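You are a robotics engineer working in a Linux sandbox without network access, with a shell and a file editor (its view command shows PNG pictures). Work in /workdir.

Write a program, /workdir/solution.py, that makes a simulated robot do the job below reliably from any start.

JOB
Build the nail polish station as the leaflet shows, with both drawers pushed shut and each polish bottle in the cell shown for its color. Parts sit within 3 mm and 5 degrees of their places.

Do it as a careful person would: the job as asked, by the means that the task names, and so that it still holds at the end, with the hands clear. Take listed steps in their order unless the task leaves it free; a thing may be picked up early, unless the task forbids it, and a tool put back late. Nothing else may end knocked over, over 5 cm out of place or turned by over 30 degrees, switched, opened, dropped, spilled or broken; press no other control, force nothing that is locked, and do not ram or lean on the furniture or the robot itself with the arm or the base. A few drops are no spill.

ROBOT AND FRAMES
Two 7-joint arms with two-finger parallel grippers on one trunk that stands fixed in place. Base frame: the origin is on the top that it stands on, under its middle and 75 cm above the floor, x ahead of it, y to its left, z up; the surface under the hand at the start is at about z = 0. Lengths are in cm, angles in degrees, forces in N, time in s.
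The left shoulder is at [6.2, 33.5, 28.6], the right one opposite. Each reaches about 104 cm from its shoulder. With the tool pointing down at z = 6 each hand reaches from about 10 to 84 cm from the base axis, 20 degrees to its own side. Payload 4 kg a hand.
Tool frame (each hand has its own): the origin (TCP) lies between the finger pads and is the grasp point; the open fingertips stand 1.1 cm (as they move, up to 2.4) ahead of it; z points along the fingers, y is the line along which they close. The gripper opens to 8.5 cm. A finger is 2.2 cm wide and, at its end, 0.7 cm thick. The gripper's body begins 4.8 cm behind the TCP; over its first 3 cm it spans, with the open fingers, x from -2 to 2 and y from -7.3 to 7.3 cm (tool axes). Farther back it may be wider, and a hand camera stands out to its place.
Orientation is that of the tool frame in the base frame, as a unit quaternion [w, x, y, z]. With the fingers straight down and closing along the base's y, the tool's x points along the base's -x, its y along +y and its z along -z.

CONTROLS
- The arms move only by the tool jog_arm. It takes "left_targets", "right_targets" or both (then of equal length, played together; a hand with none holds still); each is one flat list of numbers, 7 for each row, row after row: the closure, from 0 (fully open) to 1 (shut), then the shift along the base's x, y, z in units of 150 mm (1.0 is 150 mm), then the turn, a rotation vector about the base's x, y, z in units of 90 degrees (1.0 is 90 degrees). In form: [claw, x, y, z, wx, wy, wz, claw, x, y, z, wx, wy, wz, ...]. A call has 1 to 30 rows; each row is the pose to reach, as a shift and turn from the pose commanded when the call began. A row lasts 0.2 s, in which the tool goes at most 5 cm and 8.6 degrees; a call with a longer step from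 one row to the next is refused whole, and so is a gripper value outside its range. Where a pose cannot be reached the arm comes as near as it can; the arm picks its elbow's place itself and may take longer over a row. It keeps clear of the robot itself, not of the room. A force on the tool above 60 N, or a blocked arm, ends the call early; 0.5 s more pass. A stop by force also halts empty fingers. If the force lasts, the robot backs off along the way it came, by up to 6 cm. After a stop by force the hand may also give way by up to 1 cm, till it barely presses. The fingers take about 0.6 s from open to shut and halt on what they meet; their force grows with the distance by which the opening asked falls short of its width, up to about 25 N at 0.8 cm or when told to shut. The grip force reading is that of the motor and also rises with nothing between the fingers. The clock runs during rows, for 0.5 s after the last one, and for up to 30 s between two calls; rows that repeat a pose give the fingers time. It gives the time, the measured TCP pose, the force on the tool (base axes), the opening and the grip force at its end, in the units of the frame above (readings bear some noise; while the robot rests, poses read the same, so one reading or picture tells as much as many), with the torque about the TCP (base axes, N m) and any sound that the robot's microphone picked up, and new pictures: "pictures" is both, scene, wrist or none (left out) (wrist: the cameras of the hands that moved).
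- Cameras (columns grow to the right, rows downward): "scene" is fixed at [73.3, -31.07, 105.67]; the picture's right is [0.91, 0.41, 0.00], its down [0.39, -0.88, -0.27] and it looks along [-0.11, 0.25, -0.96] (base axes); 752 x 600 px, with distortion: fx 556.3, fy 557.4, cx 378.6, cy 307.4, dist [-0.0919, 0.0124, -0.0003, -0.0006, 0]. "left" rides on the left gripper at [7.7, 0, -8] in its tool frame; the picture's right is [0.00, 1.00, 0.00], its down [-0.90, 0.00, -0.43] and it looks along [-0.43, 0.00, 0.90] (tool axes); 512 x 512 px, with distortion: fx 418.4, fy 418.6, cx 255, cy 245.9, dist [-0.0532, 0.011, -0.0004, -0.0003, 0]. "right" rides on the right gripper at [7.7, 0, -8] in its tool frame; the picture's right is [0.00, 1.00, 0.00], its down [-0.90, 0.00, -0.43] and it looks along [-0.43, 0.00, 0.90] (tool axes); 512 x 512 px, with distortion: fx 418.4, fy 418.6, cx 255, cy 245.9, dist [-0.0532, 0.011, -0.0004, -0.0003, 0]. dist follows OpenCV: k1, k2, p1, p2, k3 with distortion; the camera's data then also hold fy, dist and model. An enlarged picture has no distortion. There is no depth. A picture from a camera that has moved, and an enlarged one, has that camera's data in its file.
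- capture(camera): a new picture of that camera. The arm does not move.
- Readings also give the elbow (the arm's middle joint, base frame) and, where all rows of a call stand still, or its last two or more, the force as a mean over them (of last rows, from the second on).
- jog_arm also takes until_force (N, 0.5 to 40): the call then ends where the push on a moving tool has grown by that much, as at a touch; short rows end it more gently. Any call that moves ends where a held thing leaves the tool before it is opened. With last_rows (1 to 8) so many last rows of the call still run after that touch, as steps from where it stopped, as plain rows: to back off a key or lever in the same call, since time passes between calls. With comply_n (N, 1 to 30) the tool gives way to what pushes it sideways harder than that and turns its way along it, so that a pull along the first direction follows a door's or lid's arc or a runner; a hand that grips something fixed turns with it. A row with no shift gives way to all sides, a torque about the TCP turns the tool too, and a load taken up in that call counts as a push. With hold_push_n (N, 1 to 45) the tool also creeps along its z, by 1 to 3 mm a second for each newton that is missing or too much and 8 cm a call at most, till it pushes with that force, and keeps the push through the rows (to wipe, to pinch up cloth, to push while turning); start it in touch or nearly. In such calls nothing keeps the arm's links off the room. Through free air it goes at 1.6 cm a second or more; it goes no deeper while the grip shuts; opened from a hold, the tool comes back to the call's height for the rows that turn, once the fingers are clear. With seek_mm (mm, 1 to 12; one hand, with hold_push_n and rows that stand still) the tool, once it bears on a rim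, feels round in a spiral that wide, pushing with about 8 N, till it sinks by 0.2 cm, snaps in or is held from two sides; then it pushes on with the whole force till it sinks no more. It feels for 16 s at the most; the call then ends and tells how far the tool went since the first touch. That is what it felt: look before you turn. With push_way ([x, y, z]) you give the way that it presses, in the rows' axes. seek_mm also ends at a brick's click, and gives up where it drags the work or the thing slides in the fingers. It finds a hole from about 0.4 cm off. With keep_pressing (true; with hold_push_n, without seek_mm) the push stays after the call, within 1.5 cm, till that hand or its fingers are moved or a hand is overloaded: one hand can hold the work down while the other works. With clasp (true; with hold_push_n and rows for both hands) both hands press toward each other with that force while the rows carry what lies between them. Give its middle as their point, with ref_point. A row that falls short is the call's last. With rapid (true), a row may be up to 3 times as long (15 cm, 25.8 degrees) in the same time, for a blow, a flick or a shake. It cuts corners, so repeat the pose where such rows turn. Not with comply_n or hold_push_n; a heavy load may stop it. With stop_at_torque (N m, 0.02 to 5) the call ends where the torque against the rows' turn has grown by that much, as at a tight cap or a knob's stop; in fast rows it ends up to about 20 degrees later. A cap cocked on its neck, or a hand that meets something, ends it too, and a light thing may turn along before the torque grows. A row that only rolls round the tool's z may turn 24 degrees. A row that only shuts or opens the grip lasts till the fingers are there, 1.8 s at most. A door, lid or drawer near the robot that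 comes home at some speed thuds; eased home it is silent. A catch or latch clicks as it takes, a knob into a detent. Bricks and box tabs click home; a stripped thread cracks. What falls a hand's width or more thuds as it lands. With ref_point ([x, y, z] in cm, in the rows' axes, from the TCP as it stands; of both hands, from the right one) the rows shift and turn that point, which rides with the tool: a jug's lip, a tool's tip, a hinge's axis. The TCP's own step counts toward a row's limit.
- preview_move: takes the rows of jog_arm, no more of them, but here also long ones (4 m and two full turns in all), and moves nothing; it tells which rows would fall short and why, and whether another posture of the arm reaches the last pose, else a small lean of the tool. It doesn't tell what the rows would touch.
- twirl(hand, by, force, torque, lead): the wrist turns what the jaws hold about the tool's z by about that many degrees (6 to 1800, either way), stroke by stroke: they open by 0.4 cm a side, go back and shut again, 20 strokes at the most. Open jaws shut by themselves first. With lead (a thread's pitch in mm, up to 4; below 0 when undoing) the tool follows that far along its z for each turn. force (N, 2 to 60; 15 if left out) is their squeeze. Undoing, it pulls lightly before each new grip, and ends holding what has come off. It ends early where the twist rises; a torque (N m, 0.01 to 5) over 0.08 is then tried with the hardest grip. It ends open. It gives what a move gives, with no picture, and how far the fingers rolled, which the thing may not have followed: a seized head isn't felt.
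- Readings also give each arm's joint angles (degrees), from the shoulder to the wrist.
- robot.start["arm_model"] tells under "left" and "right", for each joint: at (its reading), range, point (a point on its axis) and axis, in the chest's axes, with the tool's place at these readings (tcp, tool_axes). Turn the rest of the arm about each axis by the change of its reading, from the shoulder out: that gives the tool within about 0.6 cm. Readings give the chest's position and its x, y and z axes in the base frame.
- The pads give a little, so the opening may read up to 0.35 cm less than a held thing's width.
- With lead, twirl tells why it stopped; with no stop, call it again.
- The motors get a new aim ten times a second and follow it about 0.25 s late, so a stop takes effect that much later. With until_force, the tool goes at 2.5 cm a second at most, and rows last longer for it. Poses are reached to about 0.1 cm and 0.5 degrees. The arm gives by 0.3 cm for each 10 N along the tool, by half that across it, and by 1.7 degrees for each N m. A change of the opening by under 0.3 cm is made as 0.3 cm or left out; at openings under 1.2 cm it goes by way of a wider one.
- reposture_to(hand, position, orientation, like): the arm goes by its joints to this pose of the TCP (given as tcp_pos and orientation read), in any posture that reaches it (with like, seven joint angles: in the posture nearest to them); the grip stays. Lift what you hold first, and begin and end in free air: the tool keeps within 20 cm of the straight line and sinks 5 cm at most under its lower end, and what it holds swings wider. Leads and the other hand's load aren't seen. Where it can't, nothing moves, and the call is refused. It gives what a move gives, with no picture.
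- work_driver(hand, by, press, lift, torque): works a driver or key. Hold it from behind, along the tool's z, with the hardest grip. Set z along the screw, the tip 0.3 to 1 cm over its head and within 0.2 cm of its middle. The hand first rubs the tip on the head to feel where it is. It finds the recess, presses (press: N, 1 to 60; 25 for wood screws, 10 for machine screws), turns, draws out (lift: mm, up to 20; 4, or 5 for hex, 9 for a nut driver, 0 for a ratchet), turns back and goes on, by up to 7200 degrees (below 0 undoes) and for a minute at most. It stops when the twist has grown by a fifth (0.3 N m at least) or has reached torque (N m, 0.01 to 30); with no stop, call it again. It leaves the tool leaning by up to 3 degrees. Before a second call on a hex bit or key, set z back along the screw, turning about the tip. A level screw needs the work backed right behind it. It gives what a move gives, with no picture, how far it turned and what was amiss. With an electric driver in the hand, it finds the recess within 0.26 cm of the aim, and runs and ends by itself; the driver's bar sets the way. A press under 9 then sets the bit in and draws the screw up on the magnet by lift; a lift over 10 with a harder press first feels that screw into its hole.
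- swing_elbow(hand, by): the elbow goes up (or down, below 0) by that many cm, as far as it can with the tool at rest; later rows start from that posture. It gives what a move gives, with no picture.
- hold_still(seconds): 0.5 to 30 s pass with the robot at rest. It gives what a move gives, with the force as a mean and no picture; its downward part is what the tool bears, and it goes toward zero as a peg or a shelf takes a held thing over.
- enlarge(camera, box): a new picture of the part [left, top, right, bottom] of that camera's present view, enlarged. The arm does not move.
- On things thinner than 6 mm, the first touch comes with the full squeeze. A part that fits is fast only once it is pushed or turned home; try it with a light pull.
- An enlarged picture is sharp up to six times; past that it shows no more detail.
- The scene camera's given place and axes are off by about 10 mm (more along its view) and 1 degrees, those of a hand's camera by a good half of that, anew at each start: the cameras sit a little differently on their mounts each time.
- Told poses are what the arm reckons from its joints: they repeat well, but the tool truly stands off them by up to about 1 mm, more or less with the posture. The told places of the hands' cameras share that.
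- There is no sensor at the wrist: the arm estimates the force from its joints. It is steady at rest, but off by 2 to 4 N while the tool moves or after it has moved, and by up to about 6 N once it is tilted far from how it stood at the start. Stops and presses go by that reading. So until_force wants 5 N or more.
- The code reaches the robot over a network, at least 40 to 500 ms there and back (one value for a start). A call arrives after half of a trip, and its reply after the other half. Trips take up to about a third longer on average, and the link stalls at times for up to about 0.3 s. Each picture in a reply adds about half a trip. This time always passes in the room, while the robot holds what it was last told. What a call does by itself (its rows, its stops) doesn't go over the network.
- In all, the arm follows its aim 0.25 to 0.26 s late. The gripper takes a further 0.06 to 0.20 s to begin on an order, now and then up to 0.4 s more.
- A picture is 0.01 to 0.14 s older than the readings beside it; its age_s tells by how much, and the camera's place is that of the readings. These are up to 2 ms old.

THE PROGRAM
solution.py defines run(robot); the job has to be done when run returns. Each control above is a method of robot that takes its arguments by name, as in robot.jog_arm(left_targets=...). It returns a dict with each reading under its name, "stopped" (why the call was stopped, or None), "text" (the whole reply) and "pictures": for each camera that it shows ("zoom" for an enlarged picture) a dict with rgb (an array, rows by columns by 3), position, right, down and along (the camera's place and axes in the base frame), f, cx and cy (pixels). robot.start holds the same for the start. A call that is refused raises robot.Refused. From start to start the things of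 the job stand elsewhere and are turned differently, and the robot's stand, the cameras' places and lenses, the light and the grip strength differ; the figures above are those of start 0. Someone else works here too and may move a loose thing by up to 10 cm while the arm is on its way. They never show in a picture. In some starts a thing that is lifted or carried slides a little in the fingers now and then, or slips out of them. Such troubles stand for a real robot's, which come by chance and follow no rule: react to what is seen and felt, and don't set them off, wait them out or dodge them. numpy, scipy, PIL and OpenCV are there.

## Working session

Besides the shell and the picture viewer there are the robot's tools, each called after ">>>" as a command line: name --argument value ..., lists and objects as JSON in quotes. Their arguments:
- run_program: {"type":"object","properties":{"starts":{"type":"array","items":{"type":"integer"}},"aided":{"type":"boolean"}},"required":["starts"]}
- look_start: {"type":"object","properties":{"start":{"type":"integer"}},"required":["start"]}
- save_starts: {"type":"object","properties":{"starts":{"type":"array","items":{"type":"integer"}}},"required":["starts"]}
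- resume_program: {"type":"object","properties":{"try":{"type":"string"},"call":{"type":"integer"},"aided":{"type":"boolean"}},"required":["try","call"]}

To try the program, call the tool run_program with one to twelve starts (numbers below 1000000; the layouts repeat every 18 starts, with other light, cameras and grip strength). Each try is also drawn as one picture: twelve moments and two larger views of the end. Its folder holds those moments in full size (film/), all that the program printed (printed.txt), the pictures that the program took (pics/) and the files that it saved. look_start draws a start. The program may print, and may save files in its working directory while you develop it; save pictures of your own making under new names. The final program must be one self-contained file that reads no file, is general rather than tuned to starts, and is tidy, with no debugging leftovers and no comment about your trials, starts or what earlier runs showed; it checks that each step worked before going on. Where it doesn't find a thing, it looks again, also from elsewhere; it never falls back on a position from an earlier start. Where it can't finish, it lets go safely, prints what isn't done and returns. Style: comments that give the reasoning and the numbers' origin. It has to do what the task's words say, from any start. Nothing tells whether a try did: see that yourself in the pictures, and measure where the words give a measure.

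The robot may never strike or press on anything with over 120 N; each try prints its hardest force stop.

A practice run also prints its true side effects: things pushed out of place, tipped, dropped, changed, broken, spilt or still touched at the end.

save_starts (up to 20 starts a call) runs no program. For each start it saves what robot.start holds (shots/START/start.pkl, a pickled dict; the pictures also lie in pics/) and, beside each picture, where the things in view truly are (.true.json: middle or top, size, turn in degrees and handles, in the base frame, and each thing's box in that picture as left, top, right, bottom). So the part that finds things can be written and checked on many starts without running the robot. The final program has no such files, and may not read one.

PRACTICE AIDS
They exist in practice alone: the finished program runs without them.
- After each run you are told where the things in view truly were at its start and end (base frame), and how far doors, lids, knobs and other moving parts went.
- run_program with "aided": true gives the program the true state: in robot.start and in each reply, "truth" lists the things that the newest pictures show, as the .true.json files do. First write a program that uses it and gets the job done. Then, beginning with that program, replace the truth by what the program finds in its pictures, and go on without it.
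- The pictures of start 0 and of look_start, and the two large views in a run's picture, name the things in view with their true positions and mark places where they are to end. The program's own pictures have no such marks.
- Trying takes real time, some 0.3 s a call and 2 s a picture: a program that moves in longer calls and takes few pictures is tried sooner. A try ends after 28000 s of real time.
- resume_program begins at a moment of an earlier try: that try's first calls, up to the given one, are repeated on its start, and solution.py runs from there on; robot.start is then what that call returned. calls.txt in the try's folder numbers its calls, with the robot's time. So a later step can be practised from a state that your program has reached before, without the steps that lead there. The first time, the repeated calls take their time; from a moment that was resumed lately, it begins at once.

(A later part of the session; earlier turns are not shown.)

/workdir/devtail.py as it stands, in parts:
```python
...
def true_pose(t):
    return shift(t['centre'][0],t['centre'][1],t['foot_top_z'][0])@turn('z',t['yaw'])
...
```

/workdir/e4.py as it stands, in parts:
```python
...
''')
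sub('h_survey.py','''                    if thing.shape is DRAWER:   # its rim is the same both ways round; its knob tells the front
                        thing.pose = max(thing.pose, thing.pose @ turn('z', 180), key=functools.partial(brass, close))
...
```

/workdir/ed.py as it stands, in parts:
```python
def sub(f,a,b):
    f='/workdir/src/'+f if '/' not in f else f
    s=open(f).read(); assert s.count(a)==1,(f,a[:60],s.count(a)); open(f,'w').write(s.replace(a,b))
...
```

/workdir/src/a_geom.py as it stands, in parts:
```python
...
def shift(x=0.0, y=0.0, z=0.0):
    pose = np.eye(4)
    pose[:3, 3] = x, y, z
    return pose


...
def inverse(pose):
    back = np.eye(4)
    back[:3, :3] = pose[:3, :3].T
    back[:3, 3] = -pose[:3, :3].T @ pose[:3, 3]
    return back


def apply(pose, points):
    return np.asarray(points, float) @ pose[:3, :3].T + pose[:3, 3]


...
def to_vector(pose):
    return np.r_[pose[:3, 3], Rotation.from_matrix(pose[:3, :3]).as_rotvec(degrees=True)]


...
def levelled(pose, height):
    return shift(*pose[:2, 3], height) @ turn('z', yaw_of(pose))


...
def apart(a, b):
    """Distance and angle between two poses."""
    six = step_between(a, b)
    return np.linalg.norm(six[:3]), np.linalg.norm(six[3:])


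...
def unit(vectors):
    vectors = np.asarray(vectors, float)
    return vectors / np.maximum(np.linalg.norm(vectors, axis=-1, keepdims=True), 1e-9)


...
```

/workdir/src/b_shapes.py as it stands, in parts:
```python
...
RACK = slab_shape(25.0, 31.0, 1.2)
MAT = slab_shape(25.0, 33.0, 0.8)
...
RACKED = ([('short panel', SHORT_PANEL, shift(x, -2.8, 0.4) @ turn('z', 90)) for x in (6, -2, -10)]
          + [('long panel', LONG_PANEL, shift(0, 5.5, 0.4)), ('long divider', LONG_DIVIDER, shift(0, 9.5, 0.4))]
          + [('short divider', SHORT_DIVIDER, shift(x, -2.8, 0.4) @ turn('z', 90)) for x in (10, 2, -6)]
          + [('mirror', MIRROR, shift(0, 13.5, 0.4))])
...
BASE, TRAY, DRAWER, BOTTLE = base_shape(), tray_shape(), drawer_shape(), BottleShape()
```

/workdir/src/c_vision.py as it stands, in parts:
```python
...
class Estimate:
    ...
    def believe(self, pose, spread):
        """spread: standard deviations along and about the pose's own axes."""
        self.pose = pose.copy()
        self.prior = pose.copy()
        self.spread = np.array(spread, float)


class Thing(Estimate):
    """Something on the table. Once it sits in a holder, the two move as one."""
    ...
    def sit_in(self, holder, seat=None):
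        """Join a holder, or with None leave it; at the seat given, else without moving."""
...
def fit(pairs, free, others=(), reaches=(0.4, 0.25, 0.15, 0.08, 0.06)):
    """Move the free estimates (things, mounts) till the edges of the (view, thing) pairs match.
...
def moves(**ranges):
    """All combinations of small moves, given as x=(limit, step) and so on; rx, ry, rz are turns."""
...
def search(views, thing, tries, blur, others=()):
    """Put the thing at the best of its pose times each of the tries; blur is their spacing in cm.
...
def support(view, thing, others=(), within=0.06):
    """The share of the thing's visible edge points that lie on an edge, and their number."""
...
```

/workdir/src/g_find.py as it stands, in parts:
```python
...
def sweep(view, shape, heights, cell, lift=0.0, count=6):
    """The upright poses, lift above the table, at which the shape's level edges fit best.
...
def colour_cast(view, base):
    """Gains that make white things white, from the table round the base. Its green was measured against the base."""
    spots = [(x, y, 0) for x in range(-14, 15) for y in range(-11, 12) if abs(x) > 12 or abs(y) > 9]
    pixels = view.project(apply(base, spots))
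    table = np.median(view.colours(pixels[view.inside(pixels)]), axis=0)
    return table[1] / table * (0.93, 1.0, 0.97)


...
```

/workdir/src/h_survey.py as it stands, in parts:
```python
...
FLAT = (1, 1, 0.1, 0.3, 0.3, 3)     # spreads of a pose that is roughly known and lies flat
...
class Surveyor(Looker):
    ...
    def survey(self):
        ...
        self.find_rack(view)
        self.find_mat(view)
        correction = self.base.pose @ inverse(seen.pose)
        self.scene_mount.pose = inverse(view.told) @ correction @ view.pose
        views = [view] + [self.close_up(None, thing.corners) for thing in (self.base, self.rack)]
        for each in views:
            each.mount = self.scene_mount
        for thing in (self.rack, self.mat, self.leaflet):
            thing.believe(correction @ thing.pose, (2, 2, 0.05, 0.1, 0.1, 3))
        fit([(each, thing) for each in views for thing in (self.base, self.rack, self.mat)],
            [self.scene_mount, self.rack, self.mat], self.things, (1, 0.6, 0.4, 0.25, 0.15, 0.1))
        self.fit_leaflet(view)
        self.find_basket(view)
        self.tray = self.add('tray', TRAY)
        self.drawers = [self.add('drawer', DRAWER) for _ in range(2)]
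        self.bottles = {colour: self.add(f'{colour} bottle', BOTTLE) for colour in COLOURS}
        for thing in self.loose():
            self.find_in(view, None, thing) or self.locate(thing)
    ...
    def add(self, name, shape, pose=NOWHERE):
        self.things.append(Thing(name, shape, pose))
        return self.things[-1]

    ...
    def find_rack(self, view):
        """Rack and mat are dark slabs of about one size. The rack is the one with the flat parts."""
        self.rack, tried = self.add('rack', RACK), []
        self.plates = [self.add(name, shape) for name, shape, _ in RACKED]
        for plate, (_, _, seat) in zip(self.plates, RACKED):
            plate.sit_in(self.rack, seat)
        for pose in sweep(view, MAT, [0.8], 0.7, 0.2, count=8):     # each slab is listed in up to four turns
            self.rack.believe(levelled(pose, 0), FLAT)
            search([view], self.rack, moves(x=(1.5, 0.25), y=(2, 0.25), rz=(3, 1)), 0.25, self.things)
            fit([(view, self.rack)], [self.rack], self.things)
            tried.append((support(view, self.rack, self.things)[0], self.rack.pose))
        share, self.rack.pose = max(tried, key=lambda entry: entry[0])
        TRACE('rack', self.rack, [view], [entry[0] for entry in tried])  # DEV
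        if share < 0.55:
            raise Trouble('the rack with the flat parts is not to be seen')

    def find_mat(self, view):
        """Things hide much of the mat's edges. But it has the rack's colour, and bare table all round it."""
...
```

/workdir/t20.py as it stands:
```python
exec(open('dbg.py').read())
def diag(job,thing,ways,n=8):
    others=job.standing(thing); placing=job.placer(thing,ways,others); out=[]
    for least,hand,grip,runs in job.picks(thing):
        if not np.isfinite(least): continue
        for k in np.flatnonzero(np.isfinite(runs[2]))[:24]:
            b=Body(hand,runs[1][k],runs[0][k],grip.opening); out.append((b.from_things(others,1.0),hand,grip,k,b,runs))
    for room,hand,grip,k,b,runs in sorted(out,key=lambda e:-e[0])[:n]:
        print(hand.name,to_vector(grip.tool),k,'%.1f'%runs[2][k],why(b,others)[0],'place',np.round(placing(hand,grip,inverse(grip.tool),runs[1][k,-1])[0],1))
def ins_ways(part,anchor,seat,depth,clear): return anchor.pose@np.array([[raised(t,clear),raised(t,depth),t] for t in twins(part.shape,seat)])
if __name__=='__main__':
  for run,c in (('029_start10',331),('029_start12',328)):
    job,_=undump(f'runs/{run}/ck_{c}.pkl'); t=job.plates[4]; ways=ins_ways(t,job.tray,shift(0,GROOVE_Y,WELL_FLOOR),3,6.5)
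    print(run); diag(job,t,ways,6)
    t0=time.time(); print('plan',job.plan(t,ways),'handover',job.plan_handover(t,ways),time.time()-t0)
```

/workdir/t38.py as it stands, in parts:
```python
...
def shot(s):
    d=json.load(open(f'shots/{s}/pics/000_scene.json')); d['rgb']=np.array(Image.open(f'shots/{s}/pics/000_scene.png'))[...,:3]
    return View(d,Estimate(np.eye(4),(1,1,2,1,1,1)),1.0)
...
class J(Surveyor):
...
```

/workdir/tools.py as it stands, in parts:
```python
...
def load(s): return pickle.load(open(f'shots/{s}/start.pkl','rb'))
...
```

```bash
cd /workdir; cat t29.py | head -30; cat t39.py | head -40; cat devtail.py; cat ed.py; ls runs/051_start3067 runs/051_start3067/pics
```

```text
exec(open('t20.py').read().split("if __name__")[0])
def picno(run):
    """call number -> picture name"""
    fs=sorted([f[:-4] for f in os.listdir(f'runs/{run}/pics') if f.endswith('png')],key=lambda f:int(f.split('_')[0]))[3:]
    calls=[int(l.split()[0]) for l in open(f'runs/{run}/calls.txt') if l.split()[3] in ('capture','enlarge')]
    return dict(zip(calls,fs))
if __name__=='__main__':
  for run in sorted(d for d in os.listdir('runs') if d[:3] in ('032','034')):
    T=[l.split() for l in open(f'runs/{run}/trace.txt') if len(l.split())>4 and l[0].isdigit()]
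    ck=[l for l in T if l[3:]==['CK','the','tray']]
    if not ck: continue
    job,_=undump(f'runs/{run}/ck_{ck[0][1][1:]}.pkl'); P=picno(run); out=[]
    for l in T:
        if l[3] in ('home','verify') and l[4]=='tray':
            name=P[int(l[1][1:])-1]; h=job.hands['right' in name]
            v=pic(run,name,h.mount); v.blockers.append((v.told@inverse(CAMERA),finger_boxes(2.9 if l[3]=='home' else 4.5)))
            t=Thing('t',TRAY,job.tray.pose,(.5,.5,.5,.5,.5,1)); sh=track([v],t,NUDGES,[])
            out.append('%s %.2f(%s) tz%.2f'%(l[3][0],t.pose[2,3]-5.8,l[6],(v.told@inverse(CAMERA))[2,3]) if '33' in run else '%s %.2f(%s)'%(l[3][0],t.pose[2,3]-5.8,l[6]))
    print(run,*out)
exec(open('t29.py').read().split("if __name__=='__main__':\n  for run")[0])
def put(job,hand,pose,joints=None):
    j=hand.chain.solve(pose)[0][0] if joints is None else joints
    R=job.link.readings; x,y,z,w=Rotation.from_matrix(pose[:3,:3]).as_quat()
    R[hand.name+'_joint angles']=j; R[hand.name+'_tcp_pos']=pose[:3,3]; R[hand.name+'_orientation']=[w,x,y,z]; hand.offset=np.zeros(6); hand.aimed=pose
if __name__=='__main__':
    run='039_start76'; job,_=undump(f'runs/{run}/ck_476.pkl'); P=picno(run)
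    print({c:P[c] for c in P if 476<c<500})
    plate=[h.held for h in job.hands if h.held][0]
    for h in job.hands:
        if h.held: h.held.pose=h.tool@h.in_hand; h.held.lose(); h.held=None
        put(job,h,job.rest(h)); job.link.readings[h.name+'_finger_gap']=8.5
    v=pic(run,P[482],job.scene_mount,job.scene_cast)
    spots=job.strange_spots(v,None,plate); print(spots, to_vector(job.leaflet.pose))
    hand=job.hands[1]
    for spot in spots:
        room=box_about(spot + UP, plate.radius)
        merit=lambda eye: np.linalg.norm(unit(eye - spot) - unit(v.pose[:3, 3] - spot))
        for pose in itertools.islice(job.viewpoints(hand, room * (1, 1, 0) + 2 * UP, (55, 70), (22 + plate.radius,),[job.body(job.other(hand))], merit),6):
            r=job.route(hand,pose)
            if r:
                out,over,c=r; print('spot',spot,'target',to_vector(pose),'out',out[:3,3],'over',over[:3,3],*c)
                path=np.linspace(c[0],c[1],11)
                for q in path: print('   ',hand.chain.forward(q)[0][0][:3,3],'%.1f'%job.body(hand,q).from_things([job.leaflet]))
                break
# ---- development only ----
import pickle, time, os
np.set_printoptions(precision=2,suppress=True,linewidth=250,formatter={'float':lambda x:('%.2f'%x).rstrip('0').rstrip('.')})
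CALLS=[0]; LOG=[]
_call=Link.call
def _counted(self,name,**k):
    r=_call(self,name,**k); CALLS[0]+=1
    if r.get('stopped') and 'as much as was asked' not in r['stopped']:
        import traceback; TRACE('STOP',None,[],'/'.join(f.name for f in traceback.extract_stack()[-6:-1]),r['stopped'][:200])
    return r
Link.call=_counted
def _ls(self): return {k:(v if k!='readings' else {a:b for a,b in v.items() if a!='pictures'}) for k,v in self.__dict__.items() if k!='robot'}
Link.__getstate__=_ls
import io
class _P(pickle.Pickler):
    def reducer_override(self,o):
        if type(o).__name__ in globals() and globals()[type(o).__name__] is type(o) and type(o).__module__==Shape.__module__ and not isinstance(o,BaseException):
            st=o.__getstate__() if type(o) is Link else dict(o.__dict__)
            if type(o) is View: st.pop('smooth',None)
            if isinstance(o,Shape):
                for n,v in globals().items():
                    if v is o: return (eval,(n,))
            return (eval,('object.__new__(%s)'%type(o).__name__,),st)
        return NotImplemented
def dump(o,name):
    with open(name,'wb') as f: _P(f).dump(o)
class _U(pickle.Unpickler):
    def find_class(self,m,n):
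        if n=='eval': return lambda s: eval(s,globals())
        return super().find_class(m,n)
def undump(name):
    with open(name,'rb') as f: o=_U(f).load()
    if isinstance(o,tuple) and hasattr(o[0],'things'):
        if hasattr(o[0],'full_rack'):
            for t in o[0].things: t.seat=t.__dict__.pop('pose'); t.holder=None; t.riders=[]
            for t in getattr(o[0],'plates',[]): t.sit_in(o[0].rack)
            del o[0].full_rack
        o[0].trunk=o[0].things[:3]; o[0].__dict__.setdefault('false_alarms',collections.Counter())
        if not hasattr(o[0],'at_rest'): o[0].failed=[]; o[0].at_rest={h.name:Body(h,h.chain.solve(o[0].rest(h))[0]) for h in o[0].hands}
        for t in o[0].things: t.__dict__.setdefault('last',NOWHERE)
        for t in getattr(o[0],'drawers',[]):
            for s in DRAWER_SEATS:
                if t.holder and np.array_equal(t.seat,s): t.seat=s
        for h in o[0].hands:
            if not hasattr(h,'aimed'): h.aimed=h.told
            if not hasattr(h,'bent'): h.posture,h.bent=np.zeros(7),h.mount
        for v in getattr(o[0],'lenses',{}).values(): wake(v)
    return o
def wake(v):
    if not hasattr(v,'smooth'): v.smooth=cv2.GaussianBlur(v.rgb.astype(np.float32),(0,0),0.7)
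    return v
def checkpoint(job,label=''):
    dump((job,CALLS[0]),'ck_%d.pkl'%CALLS[0]); TRACE('CK',None,[],label)
def resume(robot,path):
    job,CALLS[0]=undump(path); job.link.robot=robot; job.link.readings.update(robot.start); return job
def overlay(view,things,others=(),scale=1):
    wake(view)
    im=cv2.resize(view.rgb,None,fx=scale,fy=scale,interpolation=cv2.INTER_CUBIC) if scale!=1 else view.rgb.copy()
    for t in things:
        own,px,n,pol=seen_edges(view,t,others)
        if len(own)<1: continue
        off,c=find_edges(view,px,n,pol,3)
        for p,o,cc in zip(px,off,c):
            col=(0,255,0) if abs(o)<1.5 and cc>MIN_CONTRAST else (255,0,0)
            cv2.circle(im,tuple(np.round(((p+.5)*scale-.5)*16).astype(int).tolist()),12,col,-1,cv2.LINE_AA,4)
    return im
def strip(ims,name,n=4):
    h=max(i.shape[0] for i in ims); w=max(i.shape[1] for i in ims); n=min(n,len(ims))
    o=np.zeros(((len(ims)+n-1)//n*h,n*w,3),np.uint8)
    for k,i in enumerate(ims): o[k//n*h:k//n*h+i.shape[0],k%n*w:k%n*w+i.shape[1]]=i
    cv2.imwrite(name,o[...,::-1])
def true_pose(t):
    return shift(t['centre'][0],t['centre'][1],t['foot_top_z'][0])@turn('z',t['yaw'])
NT=[0]; QUIET=set()
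def TRACE(tag,thing,views,*vals,things=None):
    NT[0]+=1; os.makedirs('tr',exist_ok=True)
    with open('trace.txt','a') as f: print(NT[0],'c%d'%CALLS[0],'t%d'%(JOB[0].link.readings['time_s'] if JOB else 0),tag,thing.name if thing else '',*[np.round(v,2) if not isinstance(v,(str,type(None),bool,np.bool_)) else v for v in vals],file=f)
    if views and JOB: strip([overlay(v,things or [thing],JOB[0].things) for v in views],'tr/%03d_%s.jpg'%(NT[0],tag),3)
JOB=[]
FULL_RACK=None
def against_truth(job,tr):
    names={'station base':[job.base],'bamboo tray':[job.tray],'small drawer':job.drawers,'polish bottle':list(job.bottles.values()),'long panel':job.plates[3:4]}
    out=[]
    for t in tr:
        if t['name'] in names:
            m=min(names[t['name']],key=lambda x:np.linalg.norm(x.middle-t['centre']))
            d=m.middle-t['centre']; e='%s %.1f'%(m.name[:3],np.linalg.norm(d))
            if t['name']!='polish bottle': e+='/%.0f'%((yaw_of(m.pose)-t['yaw']+180)%360-180)
            if abs(lean_of(m.pose)-t['tilt'])>2.5: e+=' tilt %.0f/%.0f'%(lean_of(m.pose),t['tilt'])
            out.append(e)
    return ', '.join(out)
FUMBLES=set()
def FUMBLE(job,hand):
    t=hand.held
    if t.name in FUMBLES and not getattr(t,'fumbled',0):
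        t.fumbled=1; hand.set_gap(hand.grip.width+0.6); raise Trouble('(dropped)')
_run=run
def go_on(job):
    t0=time.time(); job.build(); job.finish(); u=job.undone(); print('FAILED '+u[0][0] if u else 'DONE','real',round(time.time()-t0),'cpu',round(time.process_time()))
def sub(f,a,b):
    f='/workdir/src/'+f if '/' not in f else f
    s=open(f).read(); assert s.count(a)==1,(f,a[:60],s.count(a)); open(f,'w').write(s.replace(a,b))
def between_marks(f,a,b,new):
    f='/workdir/src/'+f if '/' not in f else f
    s=open(f).read(); assert s.count(a)==1,(f,a,s.count(a)); i=s.index(a); j=s.index(b,i) if b else len(s); open(f,'w').write(s[:i]+new+s[j:])
runs/051_start3067:
calls.txt
ck_31.pkl
ck_60.pkl
ck_89.pkl
film
film.png
pics
printed.txt
solution.py
tr
trace.txt

runs/051_start3067/pics:
000_left.json
000_left.png
000_right.json
000_right.png
000_scene.json
000_scene.png
007_scene.json
007_scene.png
008_scene.json
008_scene.png
009_zoom.json
009_zoom.png
014_left.json
014_left.png
017_left.json
017_left.png
020_left.json
020_left.png
022_left.json
022_left.png
028_right.json
028_right.png
030_right.json
030_right.png
033_right.json
033_right.png
035_right.json
035_right.png
039_scene.json
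039_scene.png
040_scene.json
040_scene.png
043_scene.json
043_scene.png
044_scene.json
044_scene.png
045_zoom.json
045_zoom.png
050_left.json
050_left.png
053_left.json
053_left.png
056_left.json
056_left.png
058_left.json
058_left.png
064_right.json
064_right.png
066_right.json
066_right.png
069_right.json
069_right.png
071_right.json
071_right.png
075_scene.json
075_scene.png
076_scene.json
076_scene.png
079_scene.json
079_scene.png
080_scene.json
080_scene.png
081_zoom.json
081_zoom.png
086_left.json
086_left.png
088_left.json
088_left.png
091_left.json
091_left.png
093_left.json
093_left.png
098_right.json
098_right.png
101_right.json
101_right.png
103_right.json
103_right.png
106_right.json
106_right.png
109_scene.json
109_scene.png
110_scene.json
110_scene.png
```

```bash
cd /workdir; cat src/g_find.py | sed -n 1,110p; cat t20.py | head -20; python3 -c "
import json
T=json.load(open('shots/3067/pics/000_scene.true.json')); T=T if isinstance(T,list) else T['things']
for t in T: print(t['name'],t['centre'],t['yaw'])
print(json.load(open('shots/3067/pics/000_scene.json')))"
```

```text
# --------------------------------------------------------------------------
# Finding things anywhere in a picture.
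# --------------------------------------------------------------------------

def sweep(view, shape, heights, cell, lift=0.0, count=6):
    """The upright poses, lift above the table, at which the shape's level edges fit best.

    The picture is laid flat at each of the edges' heights and turned step by step. The edges
    then run along rows and columns, and a correlation scores all places at once.
    """
    half = int(65 / cell)
    grid = np.stack(np.meshgrid(*[np.arange(-half, half + 1) * cell] * 2), axis=-1)
    size = int(np.abs(shape.points[:, :2]).max() / cell) + 1
    best = []
    for yaw in np.arange(0, 90, 3):
        frame = shift(47, 0, lift) @ turn('z', yaw)
        scores = np.zeros((4,) + grid.shape[:2], np.float32)
        for height in heights:
            pixels = view.project(apply(frame, np.dstack([grid, np.full(grid.shape[:2], height)])))
            flat = np.log(view.colours(pixels) + 8)
            steps = [np.roll(flat, -1, axis) - np.roll(flat, 1, axis) for axis in (1, 0)]
            seen = view.inside(pixels, 3)
            rise = [np.tanh(step.mean(axis=2) / 0.2) * seen for step in steps]
            change = [np.tanh(np.linalg.norm(step, axis=2) / 0.4) * seen for step in steps]
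            level = (np.abs(shape.along[:, 2]) < 0.9) & (np.abs(shape.points[:, 2] - height) < cell)
            for quarter in range(4):
                spin = turn('z', 90 * quarter)
                spots = np.round(apply(spin, shape.points[level])[:, 1::-1] / cell).astype(int) + size
                outward, polarity = apply(spin, shape.outward[level]).round(), np.sign(shape.polarity[level])
                # An edge of known sense scores by its sign; any other by running the right way.
                for channel, weights in ((rise[0], -outward[:, 0] * polarity), (rise[1], -outward[:, 1] * polarity),
                                         (change[0] - change[1], np.where(outward[:, 0], 1, -1) * (polarity == 0))):
                    if np.any(weights):
                        kernel = np.zeros((2 * size + 1,) * 2, np.float32)
                        np.add.at(kernel, tuple(spots.T), weights)
                        scores[quarter] += cv2.filter2D(channel, -1, kernel, borderType=cv2.BORDER_CONSTANT)
        for quarter, score in enumerate(scores):
            for _ in range(3):
                _, peak, _, (column, row) = cv2.minMaxLoc(score)
                best.append((peak, frame @ shift(*grid[row, column]) @ turn('z', 90 * quarter)))
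                cv2.circle(score, (column, row), int(4 / cell), 0, -1)
    poses = []
    for _, pose in sorted(best, key=lambda entry: -entry[0]):
        if len(poses) < count and all(np.any(np.array(apart(pose, kept)) > (3, 20)) for kept in poses):
            poses.append(pose)
    return poses


def colour_cast(view, base):
    """Gains that make white things white, from the table round the base. Its green was measured against the base."""
    spots = [(x, y, 0) for x in range(-14, 15) for y in range(-11, 12) if abs(x) > 12 or abs(y) > 9]
    pixels = view.project(apply(base, spots))
    table = np.median(view.colours(pixels[view.inside(pixels)]), axis=0)
    return table[1] / table * (0.93, 1.0, 0.97)


# Range of hue and least saturation, measured on the bottles in dim and in overexposed pictures.
# Bamboo has orange's hue or nearly, but is paler.
COLOURS = {'red': (350, 370, 0.42), 'orange': (13, 30, 0.57), 'yellow': (41, 68, 0.42), 'green': (85, 150, 0.27),
           'teal': (160, 200, 0.33), 'blue': (205, 238, 0.36), 'purple': (243, 288, 0.24), 'pink': (295, 349, 0.16)}


def coloured(view, colour):
    """A mask of the pixels that have the colour."""
    # The cameras flatten what is nearly too bright, which would turn orange yellow and pink purple.
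    bright = view.smooth + 1.2 * np.maximum(view.smooth - 220, 0)
    hue, saturation, value = cv2.split(cv2.cvtColor(np.float32(bright * view.cast), cv2.COLOR_RGB2HSV))
    low, high, least = COLOURS[colour]
    return ((hue - low) % 360 < high - low) & (saturation > least) & (value > 40)


KNOB = box_about((0, -5.9, 2.0), 0.4, 5)       # points in a drawer's knob


def brass(view, drawer):
    """Which points of the knob's place, for a drawer at that pose, have the colour of brass."""
    red, green, blue = (view.colours(view.project(apply(drawer, KNOB))) * view.cast + 10).T
    # Its hue is 41 degrees, and that of bamboo, which may stand right beside it, 35. The line is drawn at 38.
    return (green > 1.35 * blue) & (red > green) & (green - blue > 38 / 60 * (red - blue))


def in_sight(view, points, things, grow):
    """Which of the points lie in the picture, with neither the things nor the robot before them."""
    screens = [(thing.pose, thing.shape.boxes) for thing in things] + view.blockers
    screened = np.any([hidden(points, view.pose[:3, 3], *screen, grow) for screen in screens], axis=0)
    return view.inside(view.project(points), 1) & ~screened


def cover(view, things):
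    """A mask of the pixels that lie within the outlines of the things' boxes."""
    mask = np.zeros(view.rgb.shape[:2], np.uint8)
    for thing in things:
        points = apply(inverse(view.pose) @ thing.pose, box_points(thing.shape.boxes, 3))
        points = points[np.abs(points[:, :2]).max(axis=1) < 1.5 * points[:, 2]]     # in front of the lens
        if len(points):
            cv2.fillConvexPoly(mask, cv2.convexHull(view.pixels(points).astype(np.int32)), 1)
    return mask > 0


def bare_table(view):
    """A mask of the pixels that have the table's pale green."""
    logs = np.log(view.smooth * view.cast + 4)
    green = np.uint8((logs @ (-0.5, 1, -0.5) > 0.025) & (logs[..., 1] > logs[..., 0]))
    return cv2.morphologyEx(green, cv2.MORPH_OPEN, np.ones((5, 5))) > 0


def strange(view, things):
    """For each pixel: 1 if it shows bamboo or white plastic that none of the things explains, -1 if bare ground.

    Both are told from the ground they lie on, rack, mat or table, by being lighter or warmer than it.
exec(open('dbg.py').read())
def diag(job,thing,ways,n=8):
    others=job.standing(thing); placing=job.placer(thing,ways,others); out=[]
    for least,hand,grip,runs in job.picks(thing):
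        if not np.isfinite(least): continue
        for k in np.flatnonzero(np.isfinite(runs[2]))[:24]:
            b=Body(hand,runs[1][k],runs[0][k],grip.opening); out.append((b.from_things(others,1.0),hand,grip,k,b,runs))
    for room,hand,grip,k,b,runs in sorted(out,key=lambda e:-e[0])[:n]:
        print(hand.name,to_vector(grip.tool),k,'%.1f'%runs[2][k],why(b,others)[0],'place',np.round(placing(hand,grip,inverse(grip.tool),runs[1][k,-1])[0],1))
def ins_ways(part,anchor,seat,depth,clear): return anchor.pose@np.array([[raised(t,clear),raised(t,depth),t] for t in twins(part.shape,seat)])
if __name__=='__main__':
  for run,c in (('029_start10',331),('029_start12',328)):
    job,_=undump(f'runs/{run}/ck_{c}.pkl'); t=job.plates[4]; ways=ins_ways(t,job.tray,shift(0,GROOVE_Y,WELL_FLOOR),3,6.5)
    print(run); diag(job,t,ways,6)
    t0=time.time(); print('plan',job.plan(t,ways),'handover',job.plan_handover(t,ways),time.time()-t0)
station base [57.8, -0.5, 0.9] -152.0
short panel [81.2, -29.1, 3.1] 135.0
short panel [75.5, -23.5, 3.1] 135.0
short panel [69.9, -17.8, 3.1] 135.0
long panel [68.2, -27.9, 3.1] 135.0
bamboo tray [24.9, 7.9, 2.8] 135.0
small drawer [38.7, 13.2, 2.7] 135.0
small drawer [26.5, 25.6, 2.7] 132.0
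long divider [65.4, -30.8, 1.9] 135.0
short divider [78.3, -26.3, 1.9] 135.0
short divider [72.7, -20.6, 1.9] 135.0
short divider [67.0, -15.0, 1.9] 135.0
polish bottle [78.6, -13.3, 4.8] 135.0
polish bottle [27.8, 37.8, 1.7] 51.0
polish bottle [43.5, 22.3, 4.4] 135.0
polish bottle [88.8, -28.6, 3.6] -168.0
{'position': [121.06, -14.06, 83.18], 'right': [0.2518, 0.9678, 0.0], 'down': [0.7504, -0.1953, -0.6315], 'along': [-0.6112, 0.159, -0.7754], 'f': 575.8, 'cx': 378.6, 'cy': 307.4, 'fy': 577.0, 'dist': [-0.0919, 0.0124, -0.0003, -0.0006, 0], 'model': 'radial', 'age_s': 0.035}
```

```bash
cd /workdir; cp -r src src_bak12; cat > t60.py <<'E'
exec(open('t38.py').read().split("if __name__=='__main__':\n    bad")[0])
def rack(j,view,spread,zs):
    j.things=[]; j.rack,tried=j.add('rack',RACK),[]
    j.plates=[j.add(n,s) for n,s,_ in RACKED]
    for p,(_,_,seat) in zip(j.plates,RACKED): p.sit_in(j.rack,seat)
    for pose in j.sw:
        j.rack.pose=levelled(pose,0)
        search([view], j.rack, moves(x=(1.5, 0.25), y=(2, 0.25), rz=(3, 1)), 0.25, j.things)
        j.rack.believe(j.rack.pose,spread)
        fit([(view,j.rack)],[j.rack],j.things,zs)
        tried.append((support(view,j.rack,j.things)[0],j.rack.pose))
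    tried.sort(key=lambda e:-e[0]); b=tried[0]
    o=[e[0] for e in tried if apart(levelled(e[1],0),levelled(b[1],0))[0]>5 or apart(e[1],b[1])[1]>10]
    return b[0],max(o,default=0),b[1][2,3]
R=[]
for s in sorted(map(int,os.listdir('shots'))):
    if s%2!=int(sys.argv[1]) or s<2000: continue
    v=shot(s); j=J(); j.sw=sweep(v, MAT, [0.8], 0.7, 0.2, count=8)
    a=rack(j,v,FLAT,(0.4,0.25,0.15,0.08,0.06)); b=rack(j,v,(3,3,3,.3,.3,3),(0.4,0.4,0.25,0.15,0.08,0.06)); R.append(a+b)
    if a[0]<0.68 or b[0]<0.75 or b[1]>0.55: print(s,np.round(a,2),np.round(b,2),flush=True)
print(np.percentile(R,[0,5,50,95,100],axis=0))
E
(timeout 560 python3 t60.py 0 > o0.txt 2>&1 &) ; timeout 560 python3 t60.py 1 > o1.txt 2>&1; sleep 5; cat o0.txt o1.txt
```

```text
2014 [0.57 0.49 -0.05] [0.59 0.49 -0.34]
2016 [0.53 0.41 0.04] [0.53 0.41 1.92]
2028 [0.58 0.39 0.05] [0.87 0.4 3.56]
2032 [0.55 0.4 -0.02] [0.55 0.45 -0.75]
2068 [0.65 0.41 -0.29] [0.95 0.42 -2.39]
3022 [0.55 0.38 -0.18] [0.56 0.4 -0.72]
[[0.53 0.26 -0.54 0.53 0.25 -2.78]
 [0.58 0.31 -0.42 0.8 0.32 -2.08]
 [0.86 0.4 0.03 0.89 0.41 0.17]
 [0.94 0.49 0.41 0.94 0.49 2.5]
 [0.96 0.55 0.61 0.97 0.55 3.56]]
2079 [0.65 0.4 -0.25] [0.93 0.4 -2.19]
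3033 [0.55 0.44 -0.03] [0.92 0.46 -3.59]
3067 [0.54 0.41 -0.1] [0.52 0.41 -0.85]
[[0.54 0.29 -0.52 0.52 0.3 -3.59]
 [0.7 0.33 -0.33 0.84 0.34 -1.9]
 [0.87 0.41 0.04 0.9 0.41 0.1]
 [0.94 0.48 0.37 0.94 0.49 2.16]
 [0.97 0.51 0.44 0.95 0.51 2.7]]
```

```bash
cd /workdir; python3 - <<'E'
from ed import *
sub('h_survey.py','''            self.rack.believe(levelled(pose, 0), FLAT)
            search([view], self.rack, moves(x=(1.5, 0.25), y=(2, 0.25), rz=(3, 1)), 0.25, self.things)
            fit([(view, self.rack)], [self.rack], self.things)
''','''            self.rack.pose = levelled(pose, 0)
            # The camera may stand some cm nearer or farther than told, which shows in the size of so large a thing.
            sight = unit(apply(inverse(self.rack.pose), view.pose[:3, 3]))
            tries = [shift(*sight * nearer) @ moves(x=(1.5, 0.25), y=(2, 0.25), rz=(3, 1)) for nearer in range(-4, 5)]
            search([view], self.rack, np.concatenate(tries), 0.25, self.things)
            self.rack.believe(self.rack.pose, (2, 2, 2, 0.3, 0.3, 3))
            fit([(view, self.rack)], [self.rack], self.things)
''')
sub('h_survey.py','''            thing.believe(correction @ thing.pose, (2, 2, 0.05, 0.1, 0.1, 3))
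''','''            shown = correction @ thing.pose
            thing.believe(levelled(shown, 0), (2, 2, 0.05, 0.1, 0.1, 3))
            thing.pose = shown
''')
E
cat dbg.py | head -20; cat dv.py | head -20; grep -n "scene_mount" src/*.py
cat > t61.py <<'E'
exec(open('t38.py').read().split("if __name__=='__main__':\n    bad")[0])
R=[]
L=[int(a) for a in sys.argv[2:]] or [s for s in sorted(map(int,os.listdir('shots'))) if s%2==int(sys.argv[1]) and s>=2000]
for s in L:
    v=shot(s); T=json.load(open(f'shots/{s}/pics/000_scene.true.json')); T=T if isinstance(T,list) else T['things']
    b=[t for t in T if 'base' in t['name']]
    if not b: continue
    j=J(); j.scene_mount=v.mount; v.mount.spread=np.array((1,1,2,1,1,1.)); j.base=j.add('base',BASE,true_pose(b[0])); t0=time.time()
    seen = Thing('base', BASE, j.base.pose)
    search([v], seen, moves(x=(4, 0.25), y=(4, 0.25), rz=(3, 1.5)), 0.25)
    v.cast=colour_cast(v,seen.pose)
    try: j.find_rack(v)
    except Trouble: print(s,'norack'); continue
    s0=support(v,j.rack,j.things)[0]; z=j.rack.pose[2,3]
    j.find_mat(v)
    correction = j.base.pose @ inverse(seen.pose)
    j.scene_mount.pose = inverse(v.told) @ correction @ v.pose
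    for thing in (j.rack, j.mat):
        shown = correction @ thing.pose
        thing.believe(levelled(shown, 0), (2, 2, 0.05, 0.1, 0.1, 3))
        thing.pose = shown
    fit([(v, thing) for thing in (j.base, j.rack, j.mat)],[j.scene_mount, j.rack, j.mat], j.things, (1, 0.6, 0.4, 0.25, 0.15, 0.1))
    lp=[t for t in T if t['name']=='long panel']
    e=np.linalg.norm(j.plates[3].middle-lp[0]['centre']) if lp else 0
    r=(s0,z,support(v,j.rack,j.things)[0],support(v,j.base,j.things)[0],e,j.rack.pose[2,3],time.time()-t0); R.append(r)
    if s0<0.75 or r[2]<0.7 or r[3]<0.6 or e>0.6 or len(sys.argv)>2: print(s,np.round(r,2),to_vector(v.mount.pose),flush=True)
print(np.percentile(R,[0,5,50,95,100],axis=0))
E
python3 t61.py 0 2014 2016 2028 2032 3022 3033 3067
```

```text
exec(open('dv.py').read())
def why(body,things):
    points,radii=body.points(0.6,10); n=len(points)//len(body.tools); out=[]
    k=np.argmin(points[:,2]-radii); out.append(((points[:,2]-radii)[k],'table',k))
    for t in things:
        d=box_distance(points,t.pose,t.shape.boxes)-radii; k=d.argmin(); out.append((d[k],t.name,k))
    return ['%s %.2f pose%d at %s'%(nm,d,k//n,np.round(apply(inverse(body.tools[k//n]),points[k]),1)) for d,nm,k in sorted(out)[:2]]
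# offline: sources + devtail in one namespace
import glob, sys
for _f in sorted(glob.glob('/workdir/src/[a-z]_*.py'))+['/workdir/devtail.py']: exec(compile(open(_f).read(),_f,'exec'))
def TRACE(*a,**k): pass
import json
from PIL import Image
def pic(run,name,mount=None,cast=1.0):
    d=json.load(open(f'runs/{run}/pics/{name}.json')); d['rgb']=np.array(Image.open(f'runs/{run}/pics/{name}.png'))[...,:3]
    return View(d,mount or Estimate(np.eye(4),(1,1,2,1,1,1)),cast)
src/f_look.py:28:        self.scene_mount = Estimate(np.eye(4), (1, 1, 2, 1, 1, 1))
src/f_look.py:30:        mounts = {'scene': self.scene_mount, **{hand.name: hand.mount for hand in self.hands}}
src/f_look.py:38:            mount = Estimate(self.scene_mount.pose, (0.3, 0.3, 0.3, 0.15, 0.15, 0.3))
src/h_survey.py:41:        self.scene_mount.pose = inverse(view.told) @ correction @ view.pose
src/h_survey.py:44:            each.mount = self.scene_mount
src/h_survey.py:50:            [self.scene_mount, self.rack, self.mat], self.things, (1, 0.6, 0.4, 0.25, 0.15, 0.1))
2014 [0.85 -2.28 0.85 0.99 0.17 -0 3.24] [0.91 -1.24 -1.09 0.81 -0.16 0]
2016 [0.89 4.56 0.88 0.93 0.23 0.01 3.39] [0.42 -0.26 3.27 -0.49 1.72 0.01]
2028 [0.87 3.68 0.84 0.93 0.14 0 3.19] [0.14 -0.04 2.78 -0.43 1.31 0.81]
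2032 [0.91 3.16 0.91 0.83 0.15 -0.01 3.13] [0.86 -0.22 2.42 -1.9 -0.13 -0.11]
3022 [0.87 -4.08 0.86 0.9 0.18 -0.01 3.06] [0.44 0.03 -3.66 -0.27 -1.27 -0.19]
3033 [0.92 -3.6 0.92 0.93 0.05 -0.01 2.95] [-0.72 -1.16 -3.19 0.53 0.5 0.51]
3067 [0.87 2.72 0.88 0.9 0.23 -0 2.94] [0.67 0.18 2.36 -0.5 1.09 -0.16]
[[0.85 -4.08 0.84 0.83 0.05 -0.01 2.94]
 [0.86 -3.93 0.85 0.85 0.08 -0.01 2.94]
 [0.87 2.72 0.88 0.93 0.17 -0 3.13]
 [0.91 4.29 0.92 0.97 0.23 0.01 3.34]
 [0.92 4.56 0.92 0.99 0.23 0.01 3.39]]
```

```bash
cd /workdir; sed -i 's/for nearer in range(-4, 5)\]/for nearer in range(-6, 7)]/' src/h_survey.py; (timeout 570 python3 t61.py 0 > o0.txt 2>&1 &) ; timeout 570 python3 t61.py 1 > o1.txt 2>&1; sleep 5; cat o0.txt o1.txt
```

```text
2046 [0.91 1.6 0.91 0.6 1.74 -0.01 3.6] [-0.68 0 0.48 -1.9 0.32 0.61]
3016 [0.69 1.2 0.82 0.95 0.15 -0.01 4.33] [0.97 0.67 1.27 0.52 0.03 -0.35]
3072 [0.84 -1.84 0.92 0.56 1.72 -0 4.45] [0.48 -0.48 -0.62 -0.56 -1.91 0.17]
[[0.69 -4.08 0.82 0.56 0.01 -0.01 3.46]
 [0.83 -2.28 0.83 0.66 0.03 -0.01 3.65]
 [0.89 0.22 0.89 0.92 0.17 0 4.28]
 [0.94 2.67 0.94 1 0.25 0.01 4.76]
 [0.97 4.57 0.95 1 1.74 0.02 4.97]]
[[0.8 -3.6 0.81 0.61 0.01 -0.01 3.44]
 [0.84 -1.9 0.84 0.68 0.03 -0.01 3.61]
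 [0.9 0.15 0.9 0.93 0.15 0 4.32]
 [0.94 2.25 0.94 1 0.27 0.01 4.69]
 [0.95 2.72 0.95 1 0.37 0.02 4.91]]
```

```bash
cd /workdir; sed -n 255,297p runs/051_start2074/trace.txt | cut -c1-220; cat src/j_handle.py | sed -n 1,215p
```

```text
255 c289 t601 plan drawer right [3.8 -2.4 3.86 120.95 120.95 -12.71] 1.12
256 c295 t624 settle drawer 1.0 312
257 c295 t624 front drawer -0.01 -0.35
258 c295 t624 approach drawer 0.32 0.27
259 c297 t626 settle drawer 0.08 186
260 c301 t638 settle drawer 0.18 344
261 c303 t638 settle drawer 0.94 331
262 c303 t638 front drawer -0.35 0.0
263 c303 t638 plan drawer left [-3.8 -3.88 3.71 -114.04 114.04 24.24] 3.27
264 c307 t648 settle drawer 0.94 336
265 c307 t648 front drawer 0.53 0.0
266 c307 t648 approach drawer 0.64 0.24
267 c309 t651 settle drawer 0.93 248
268 c309 t651 front drawer 0.55 0.0
269 c309 t651 approach drawer 0.66 0.6
270 c312 t654 trouble  the fingers met something on the way to the drawer
271 c312 t654 CK  trouble
272 c315 t660 settle base 0.95 1142
273 c316 t660 trouble  no grip on the drawer suits both where it is and where it goes
274 c316 t660 CK  trouble
275 c316 t660 plan drawer left [-3.18 -4.8 3.71 0 156 0] 3.23
276 c320 t667 settle drawer 0.97 301
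277 c320 t667 front drawer 0.63 -0.03
278 c320 t667 approach drawer 0.1 0.46
279 c322 t669 settle drawer 0.96 167
280 c322 t669 front drawer 0.26 0.0
281 c322 t669 approach drawer 0.11 0.24
282 c325 t672 trouble  the fingers met something on the way to the drawer
283 c325 t672 CK  trouble
284 c328 t677 settle base 0.95 1141
285 c329 t677 trouble  no grip on the drawer suits both where it is and where it goes
286 c329 t677 CK  trouble
287 c329 t677 plan drawer left [-3.8 -3.88 3.71 -114.04 -114.04 -24.24] 3.41
288 c333 t688 settle drawer 0.98 336
289 c333 t688 front drawer 0.45 -0.2
290 c333 t688 approach drawer 0.13 0.21
291 c335 t690 settle drawer 0.96 216
292 c335 t690 front drawer 0.08 -0.2
293 c335 t690 approach drawer 0.18 0.75
294 c338 t693 trouble  the fingers met something on the way to the drawer
295 c338 t693 CK  trouble
296 c341 t702 settle base 0.95 1139
297 c342 t702 trouble  no grip on the drawer suits both where it is and where it goes
# --------------------------------------------------------------------------
# Taking a thing, seeing how it sits in the fingers, and putting it down.
# --------------------------------------------------------------------------

TOUCH = 8.0             # N: twice the error of the force reading, and half of what slides a part in the grip
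PADS = shift(0, 0, 1.4)     # the middle of the pads' contact, in the tool frame
SEATED = 0.2            # cm: half of the shallowest seat, the tray's, and over twice the cameras' error
# Near and wide searches, with their spacing: for a thing nudged on the table, and one that slid between the pads.
NUDGES = [(moves(x=(far, far / 7), y=(far, far / 7), rz=(3 * far, 0.9 * far)), far / 6) for far in (0.8, 2.0)]
SLIDES = [(moves(x=(far, far / 10), z=(far, far / 10), ry=(10 * far, 1.2 * far)), far / 8) for far in (0.7, 2.0)]
# If a part doesn't go in where the cameras say, they may be off by this much.
GUESSES = [shift(x, y) for x, y in ((0, 0), (0, 0), (0, 0), (0.1, 0), (-0.1, 0), (0, 0.1), (0, -0.1))]


def placed(anchor, poses):
    """Poses given in an anchor's frame; without an anchor they are in the robot's already."""
    return anchor.pose @ poses if anchor else poses


def belongs(part, anchor, seat):
    """Where a part belongs. The tray hides the base, so its height is taken from the table: good to 1.4 mm."""
    return levelled(anchor.pose @ seat, seat[2, 3]) if part.shape is TRAY else anchor.pose @ seat


def off_by(part, goal):
    """How far the farthest corner of the part is from where it belongs: sideways, and up or down."""
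    spots = [(0, 0, 0), (0, 0, 4)] if part.shape is BOTTLE else box_points(part.shape.boxes, 100)
    miss = apply(part.pose, spots) - apply(goal, spots)
    # The tray is so large and its seat so shallow that the error in its tilt would outweigh it.
    high = part.pose[2, 3] - goal[2, 3] if part.shape is TRAY else max(miss[:, 2], key=abs)
    return np.linalg.norm(miss[:, :2], axis=1).max(), high


def set_down_ways(poses):
    return np.array([[raised(pose, 5), raised(pose, 1.5), pose] for pose in poses]).reshape(-1, 3, 4, 4)


class Handler(Planner):
    """Moves things with one hand while the other one's camera watches."""

    def __init__(self, robot):
        super().__init__(robot)
        self.false_alarms = collections.Counter()

    def grasp(self, thing, anchor, ways, planner):
        """Take hold of the thing as the planner says, so that it can go one of the ways (in the anchor's frame)."""
        for _ in range(6):
            plan = planner(thing, placed(anchor, ways))
            if plan is None:
                raise NoGrip(thing, placed(anchor, ways))
            hand, grip = plan.hand, plan.grip
            if hand.held is thing:
                return plan
            TRACE('plan', thing, [], hand.name, to_vector(grip.tool), plan.cost)  # DEV
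            # An elbow may stray from its planned place, hence twice the usual room.
            if self.body(self.other(hand)).from_body(plan.pick) < 2 * ARMS_APART:
                self.park(self.other(hand))
            self.failed.append((hand, plan.start @ grip.tool))      # till the step is done
            hand.set_gap(grip.opening)
            self.travel(hand, backed(plan.start @ grip.tool, HOVER))
            unchanged = self.table_unchanged()
            if unchanged and self.approach(plan, thing):
                break
            if not unchanged or apart(thing.pose, plan.start)[0] > 0.5:     # the pick itself was not at fault
                self.failed.pop()
        else:
            raise Trouble(f'the {thing.name} is never where it was last seen')
        if not self.close_on(hand, thing, grip):
            thing.lose()
            raise Trouble(f'the fingers missed the {thing.name}')
        return plan

    def close_on(self, hand, thing, grip):
        """Shut the fingers. If they don't halt at the thing's width, open them again and draw back."""
        hand.set_gap(0)
        TRACE('grip', thing, [], hand.gap, grip.width)  # DEV
        if abs(hand.gap - grip.width) > min(0.3, grip.width / 2):       # a right grip reads within 0.15
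            self.let_go(hand, grip.opening)
            return False
        thing.sit_in(None)
        hand.held, hand.grip, hand.slip, hand.in_hand = thing, grip, np.eye(4), inverse(grip.tool)
        return True

    def lift(self, thing, anchor, ways, planner):
        """Pick the thing up, unless a hand has it already. Returns the plan."""
        held = self.hand_with(thing)
        plan = self.grasp(thing, anchor, ways, planner)
        if not held:
            top = raised(plan.hand.tool, HOVER)
            self.move(plan.hand, self.drawn_in(plan.hand, top) if thing.shape is BOTTLE else top, 1.5)
            FUMBLE(self, plan.hand)  # DEV
        return plan

    def drawn_in(self, hand, top):
        """The top of a lift, moved in from the table's edge as far as there is room: glass breaks on the floor."""
        tops = [top] + [shift(far * np.cos(angle), far * np.sin(angle)) @ top
                        for far in (6, 10, 14) for angle in np.radians(range(0, 360, 20))]
        for pose in sorted(tops, key=lambda pose: apart(pose, top)[0] / 5 - min(self.within_table(pose[:3, 3]), 14)):
            poses = between(hand.tool, pose, 1.5)[1:]
            joints, spare = hand.chain.solve(poses, hand.joints)
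            body = self.body(hand, joints, poses)
            if pose is top or (spare.min() > SPARE and body.from_things(self.standing()) > 0.6
                               and self.body(hand, joints[-1], pose).from_things(self.standing()) > 3
                               and body.from_body(self.body(self.other(hand))) > ARMS_APART):
                TRACE('drawn', hand.held, [], self.within_table(top[:3, 3]), self.within_table(pose[:3, 3]))  # DEV
                return pose

    def hand_over(self, thing, ways):
        """Take a thing as it lies, and pass it to the other hand in a grip that suits one of the ways."""
        plan = self.lift(thing, None, ways, self.plan_handover)
        giver, taker, (place, twin, grip) = plan.hand, self.other(plan.hand), plan.way
        TRACE('meeting', thing, [], to_vector(place), to_vector(grip.tool))  # DEV
        self.travel(giver, place)
        taker.set_gap(grip.opening)
        self.travel(taker, backed(place @ giver.in_hand @ twin @ grip.tool, STAND_OFF))
        for back in (HOVER, HOVER / 3):
            self.measure(giver, None)
            # The arms disagree by up to 3 mm, so the taker goes by its own camera.
            thing.believe(thing.pose, (0.3, 0.3, 0.3, 0.7, 0.7, 0.7))
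            track([self.picture(taker)], thing, [], self.things)
            target = thing.pose @ twin @ grip.tool
            if room_between(giver.grip, grip, inverse(giver.tool) @ target) < 0.4:
                self.move(taker, backed(taker.tool, STAND_OFF - back))
                raise Trouble(f'the {thing.name} has turned in the fingers')
            self.move(taker, backed(target, back), 1.5)
        taker.line(target, 0.5, until_force=TOUCH)
        TRACE('meet', thing, [self.picture(taker)], step_between(taker.tool, target), taker.reading('wrist_force'))  # DEV
        taken = self.close_on(taker, thing, grip)
        if taken:
            giver.held = None
            giver.set_gap(giver.grip.opening)
        free = giver if taken else taker
        free.line(backed(place if taken else target, STAND_OFF), 1.5)
        self.park(free)
        if not taken:
            raise Trouble(f'the {taker.name} hand missed the {thing.name}')

    def approach(self, plan, thing):
        """Bring the open fingers round the thing, looking on the way. False if the plan no longer holds."""
        hand, grip = plan.hand, plan.grip
        for back in (0,) if thing.holder else (HOVER / 3, 0):
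            if not self.refit(hand, thing):
                self.move(hand, backed(plan.start @ grip.tool, HOVER))
                self.locate(thing)
                return False
            thing.seat = thing.seat @ min(twins(thing.shape, np.eye(4)),
                                          key=lambda spin: apart(thing.pose @ spin, plan.start)[1])
            distance, angle = apart(thing.pose, plan.start)
            TRACE('approach', thing, [], distance, angle)  # DEV
            if distance > 0.8 or angle > 6:
                self.move(hand, backed(plan.start @ grip.tool, HOVER))
                return False
            target = thing.pose @ grip.tool
            if back or thing.holder:
                self.move(hand, backed(target, HOVER / 3), 1.5)
        if hand.line(target, 0.5, until_force=TOUCH) and apart(hand.tool, target)[0] > 0.5:
            self.move(hand, backed(hand.tool, HOVER))
            raise Trouble(f'the fingers met something on the way to the {thing.name}')
        if self.lies_open(thing) and grip not in GRIPS[thing.shape]:
            # A pinch has 4 mm to hold on to. So feel for the ground, and leave what the tips advance as they shut.
            hand.line(backed(target, -0.8), 0.1, until_force=TOUCH)
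            TRACE('ground', thing, [], to_vector(inverse(target) @ hand.tool))  # DEV
            hand.line(backed(hand.tool, fingertip(grip.width) - fingertip(grip.opening)))
        return True

    def colour_share(self, view, bottle):
        """How much of what should show of a bottle has its colour; nan if too little should show to tell."""
        axis = apply(bottle.pose, [(0, 0, z) for z in np.arange(1, 6.6, 0.25)])
        seen = in_sight(view, axis, self.standing(bottle), 0.5)
        column, row = np.round(view.project(axis[seen])).astype(int).T
        return coloured(view, bottle.name.split()[0])[row, column].mean() if seen.mean() > 0.35 else np.nan

    def table_unchanged(self):
        """Someone else may move things. Check the loose ones, and find again those that are gone."""
        view = self.picture()
        for thing in self.loose() + [self.base]:
            if thing.shape is BOTTLE:
                gone = self.colour_share(view, thing) < 0.3
            else:
                share, count = support(view, thing, self.things, 0.4)
                gone = count > 120 and share < 0.5
            # What has twice been found in its place after all just shows badly to this camera.
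            if gone and self.false_alarms[thing] < 2:
                TRACE('gone', thing, [view])  # DEV
                before = thing.middle
                self.locate(thing)
                self.false_alarms[thing] += int(np.linalg.norm(thing.middle - before) < 1.5)
                return False
        return True

    def refit(self, hand, thing):
        """Fit a thing in the hand's picture. Returns whether it is there."""
        view = self.picture(hand)
        if thing.shape is BOTTLE and thing.pose[2, 3] > TRAY_TOP:       # up in the tray, where nothing rolls away
            thing.believe(thing.pose, (0.3, 0.3, 0.3, 3, 3, 0.1))
            return track([view], thing, NUDGES, self.things) > 0.6
        if thing.shape is BOTTLE:
            TRACE('refit', thing, [view], self.colour_share(view, thing))  # DEV
            # Beside the station, the tray may hide it from a camera that has come so low.
            return self.find_bottle(view, thing, within=7) or np.isnan(self.colour_share(view, thing))
        return self.settle([view], thing.holder or thing, 1.2) and support(view, thing, self.things, 0.15)[0] > 0.4

    def watch(self, plan, thing, way, unlike=None):
        """Put the other hand's camera where it will see the thing go along the way, if asked unlike a view."""
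        outline = thing.shape.points[::12] if len(thing.shape.points) else box_points(thing.shape.boxes, 2)
        points = np.r_[apply(way[-2], outline), apply(raised(way[-2], 3), outline)]

        def merit(eye):
            sight = unit((points.mean(axis=0) - eye)[:2])
            if unlike:
                return -0.8 * abs(sight @ unit(unlike.pose[:2, 2]))
            if thing.shape in (TRAY, DRAWER):       # what these go into shows from the front only
                return 0.6 * sight @ way[-1][:2, 1]
            # The working hand's own camera looks along its pads, so the view across them adds most.
            return (0.8 if thing.shape in PLATES else 0.2) * abs(sight @ plan.place.tools[-1][:2, 1])
```

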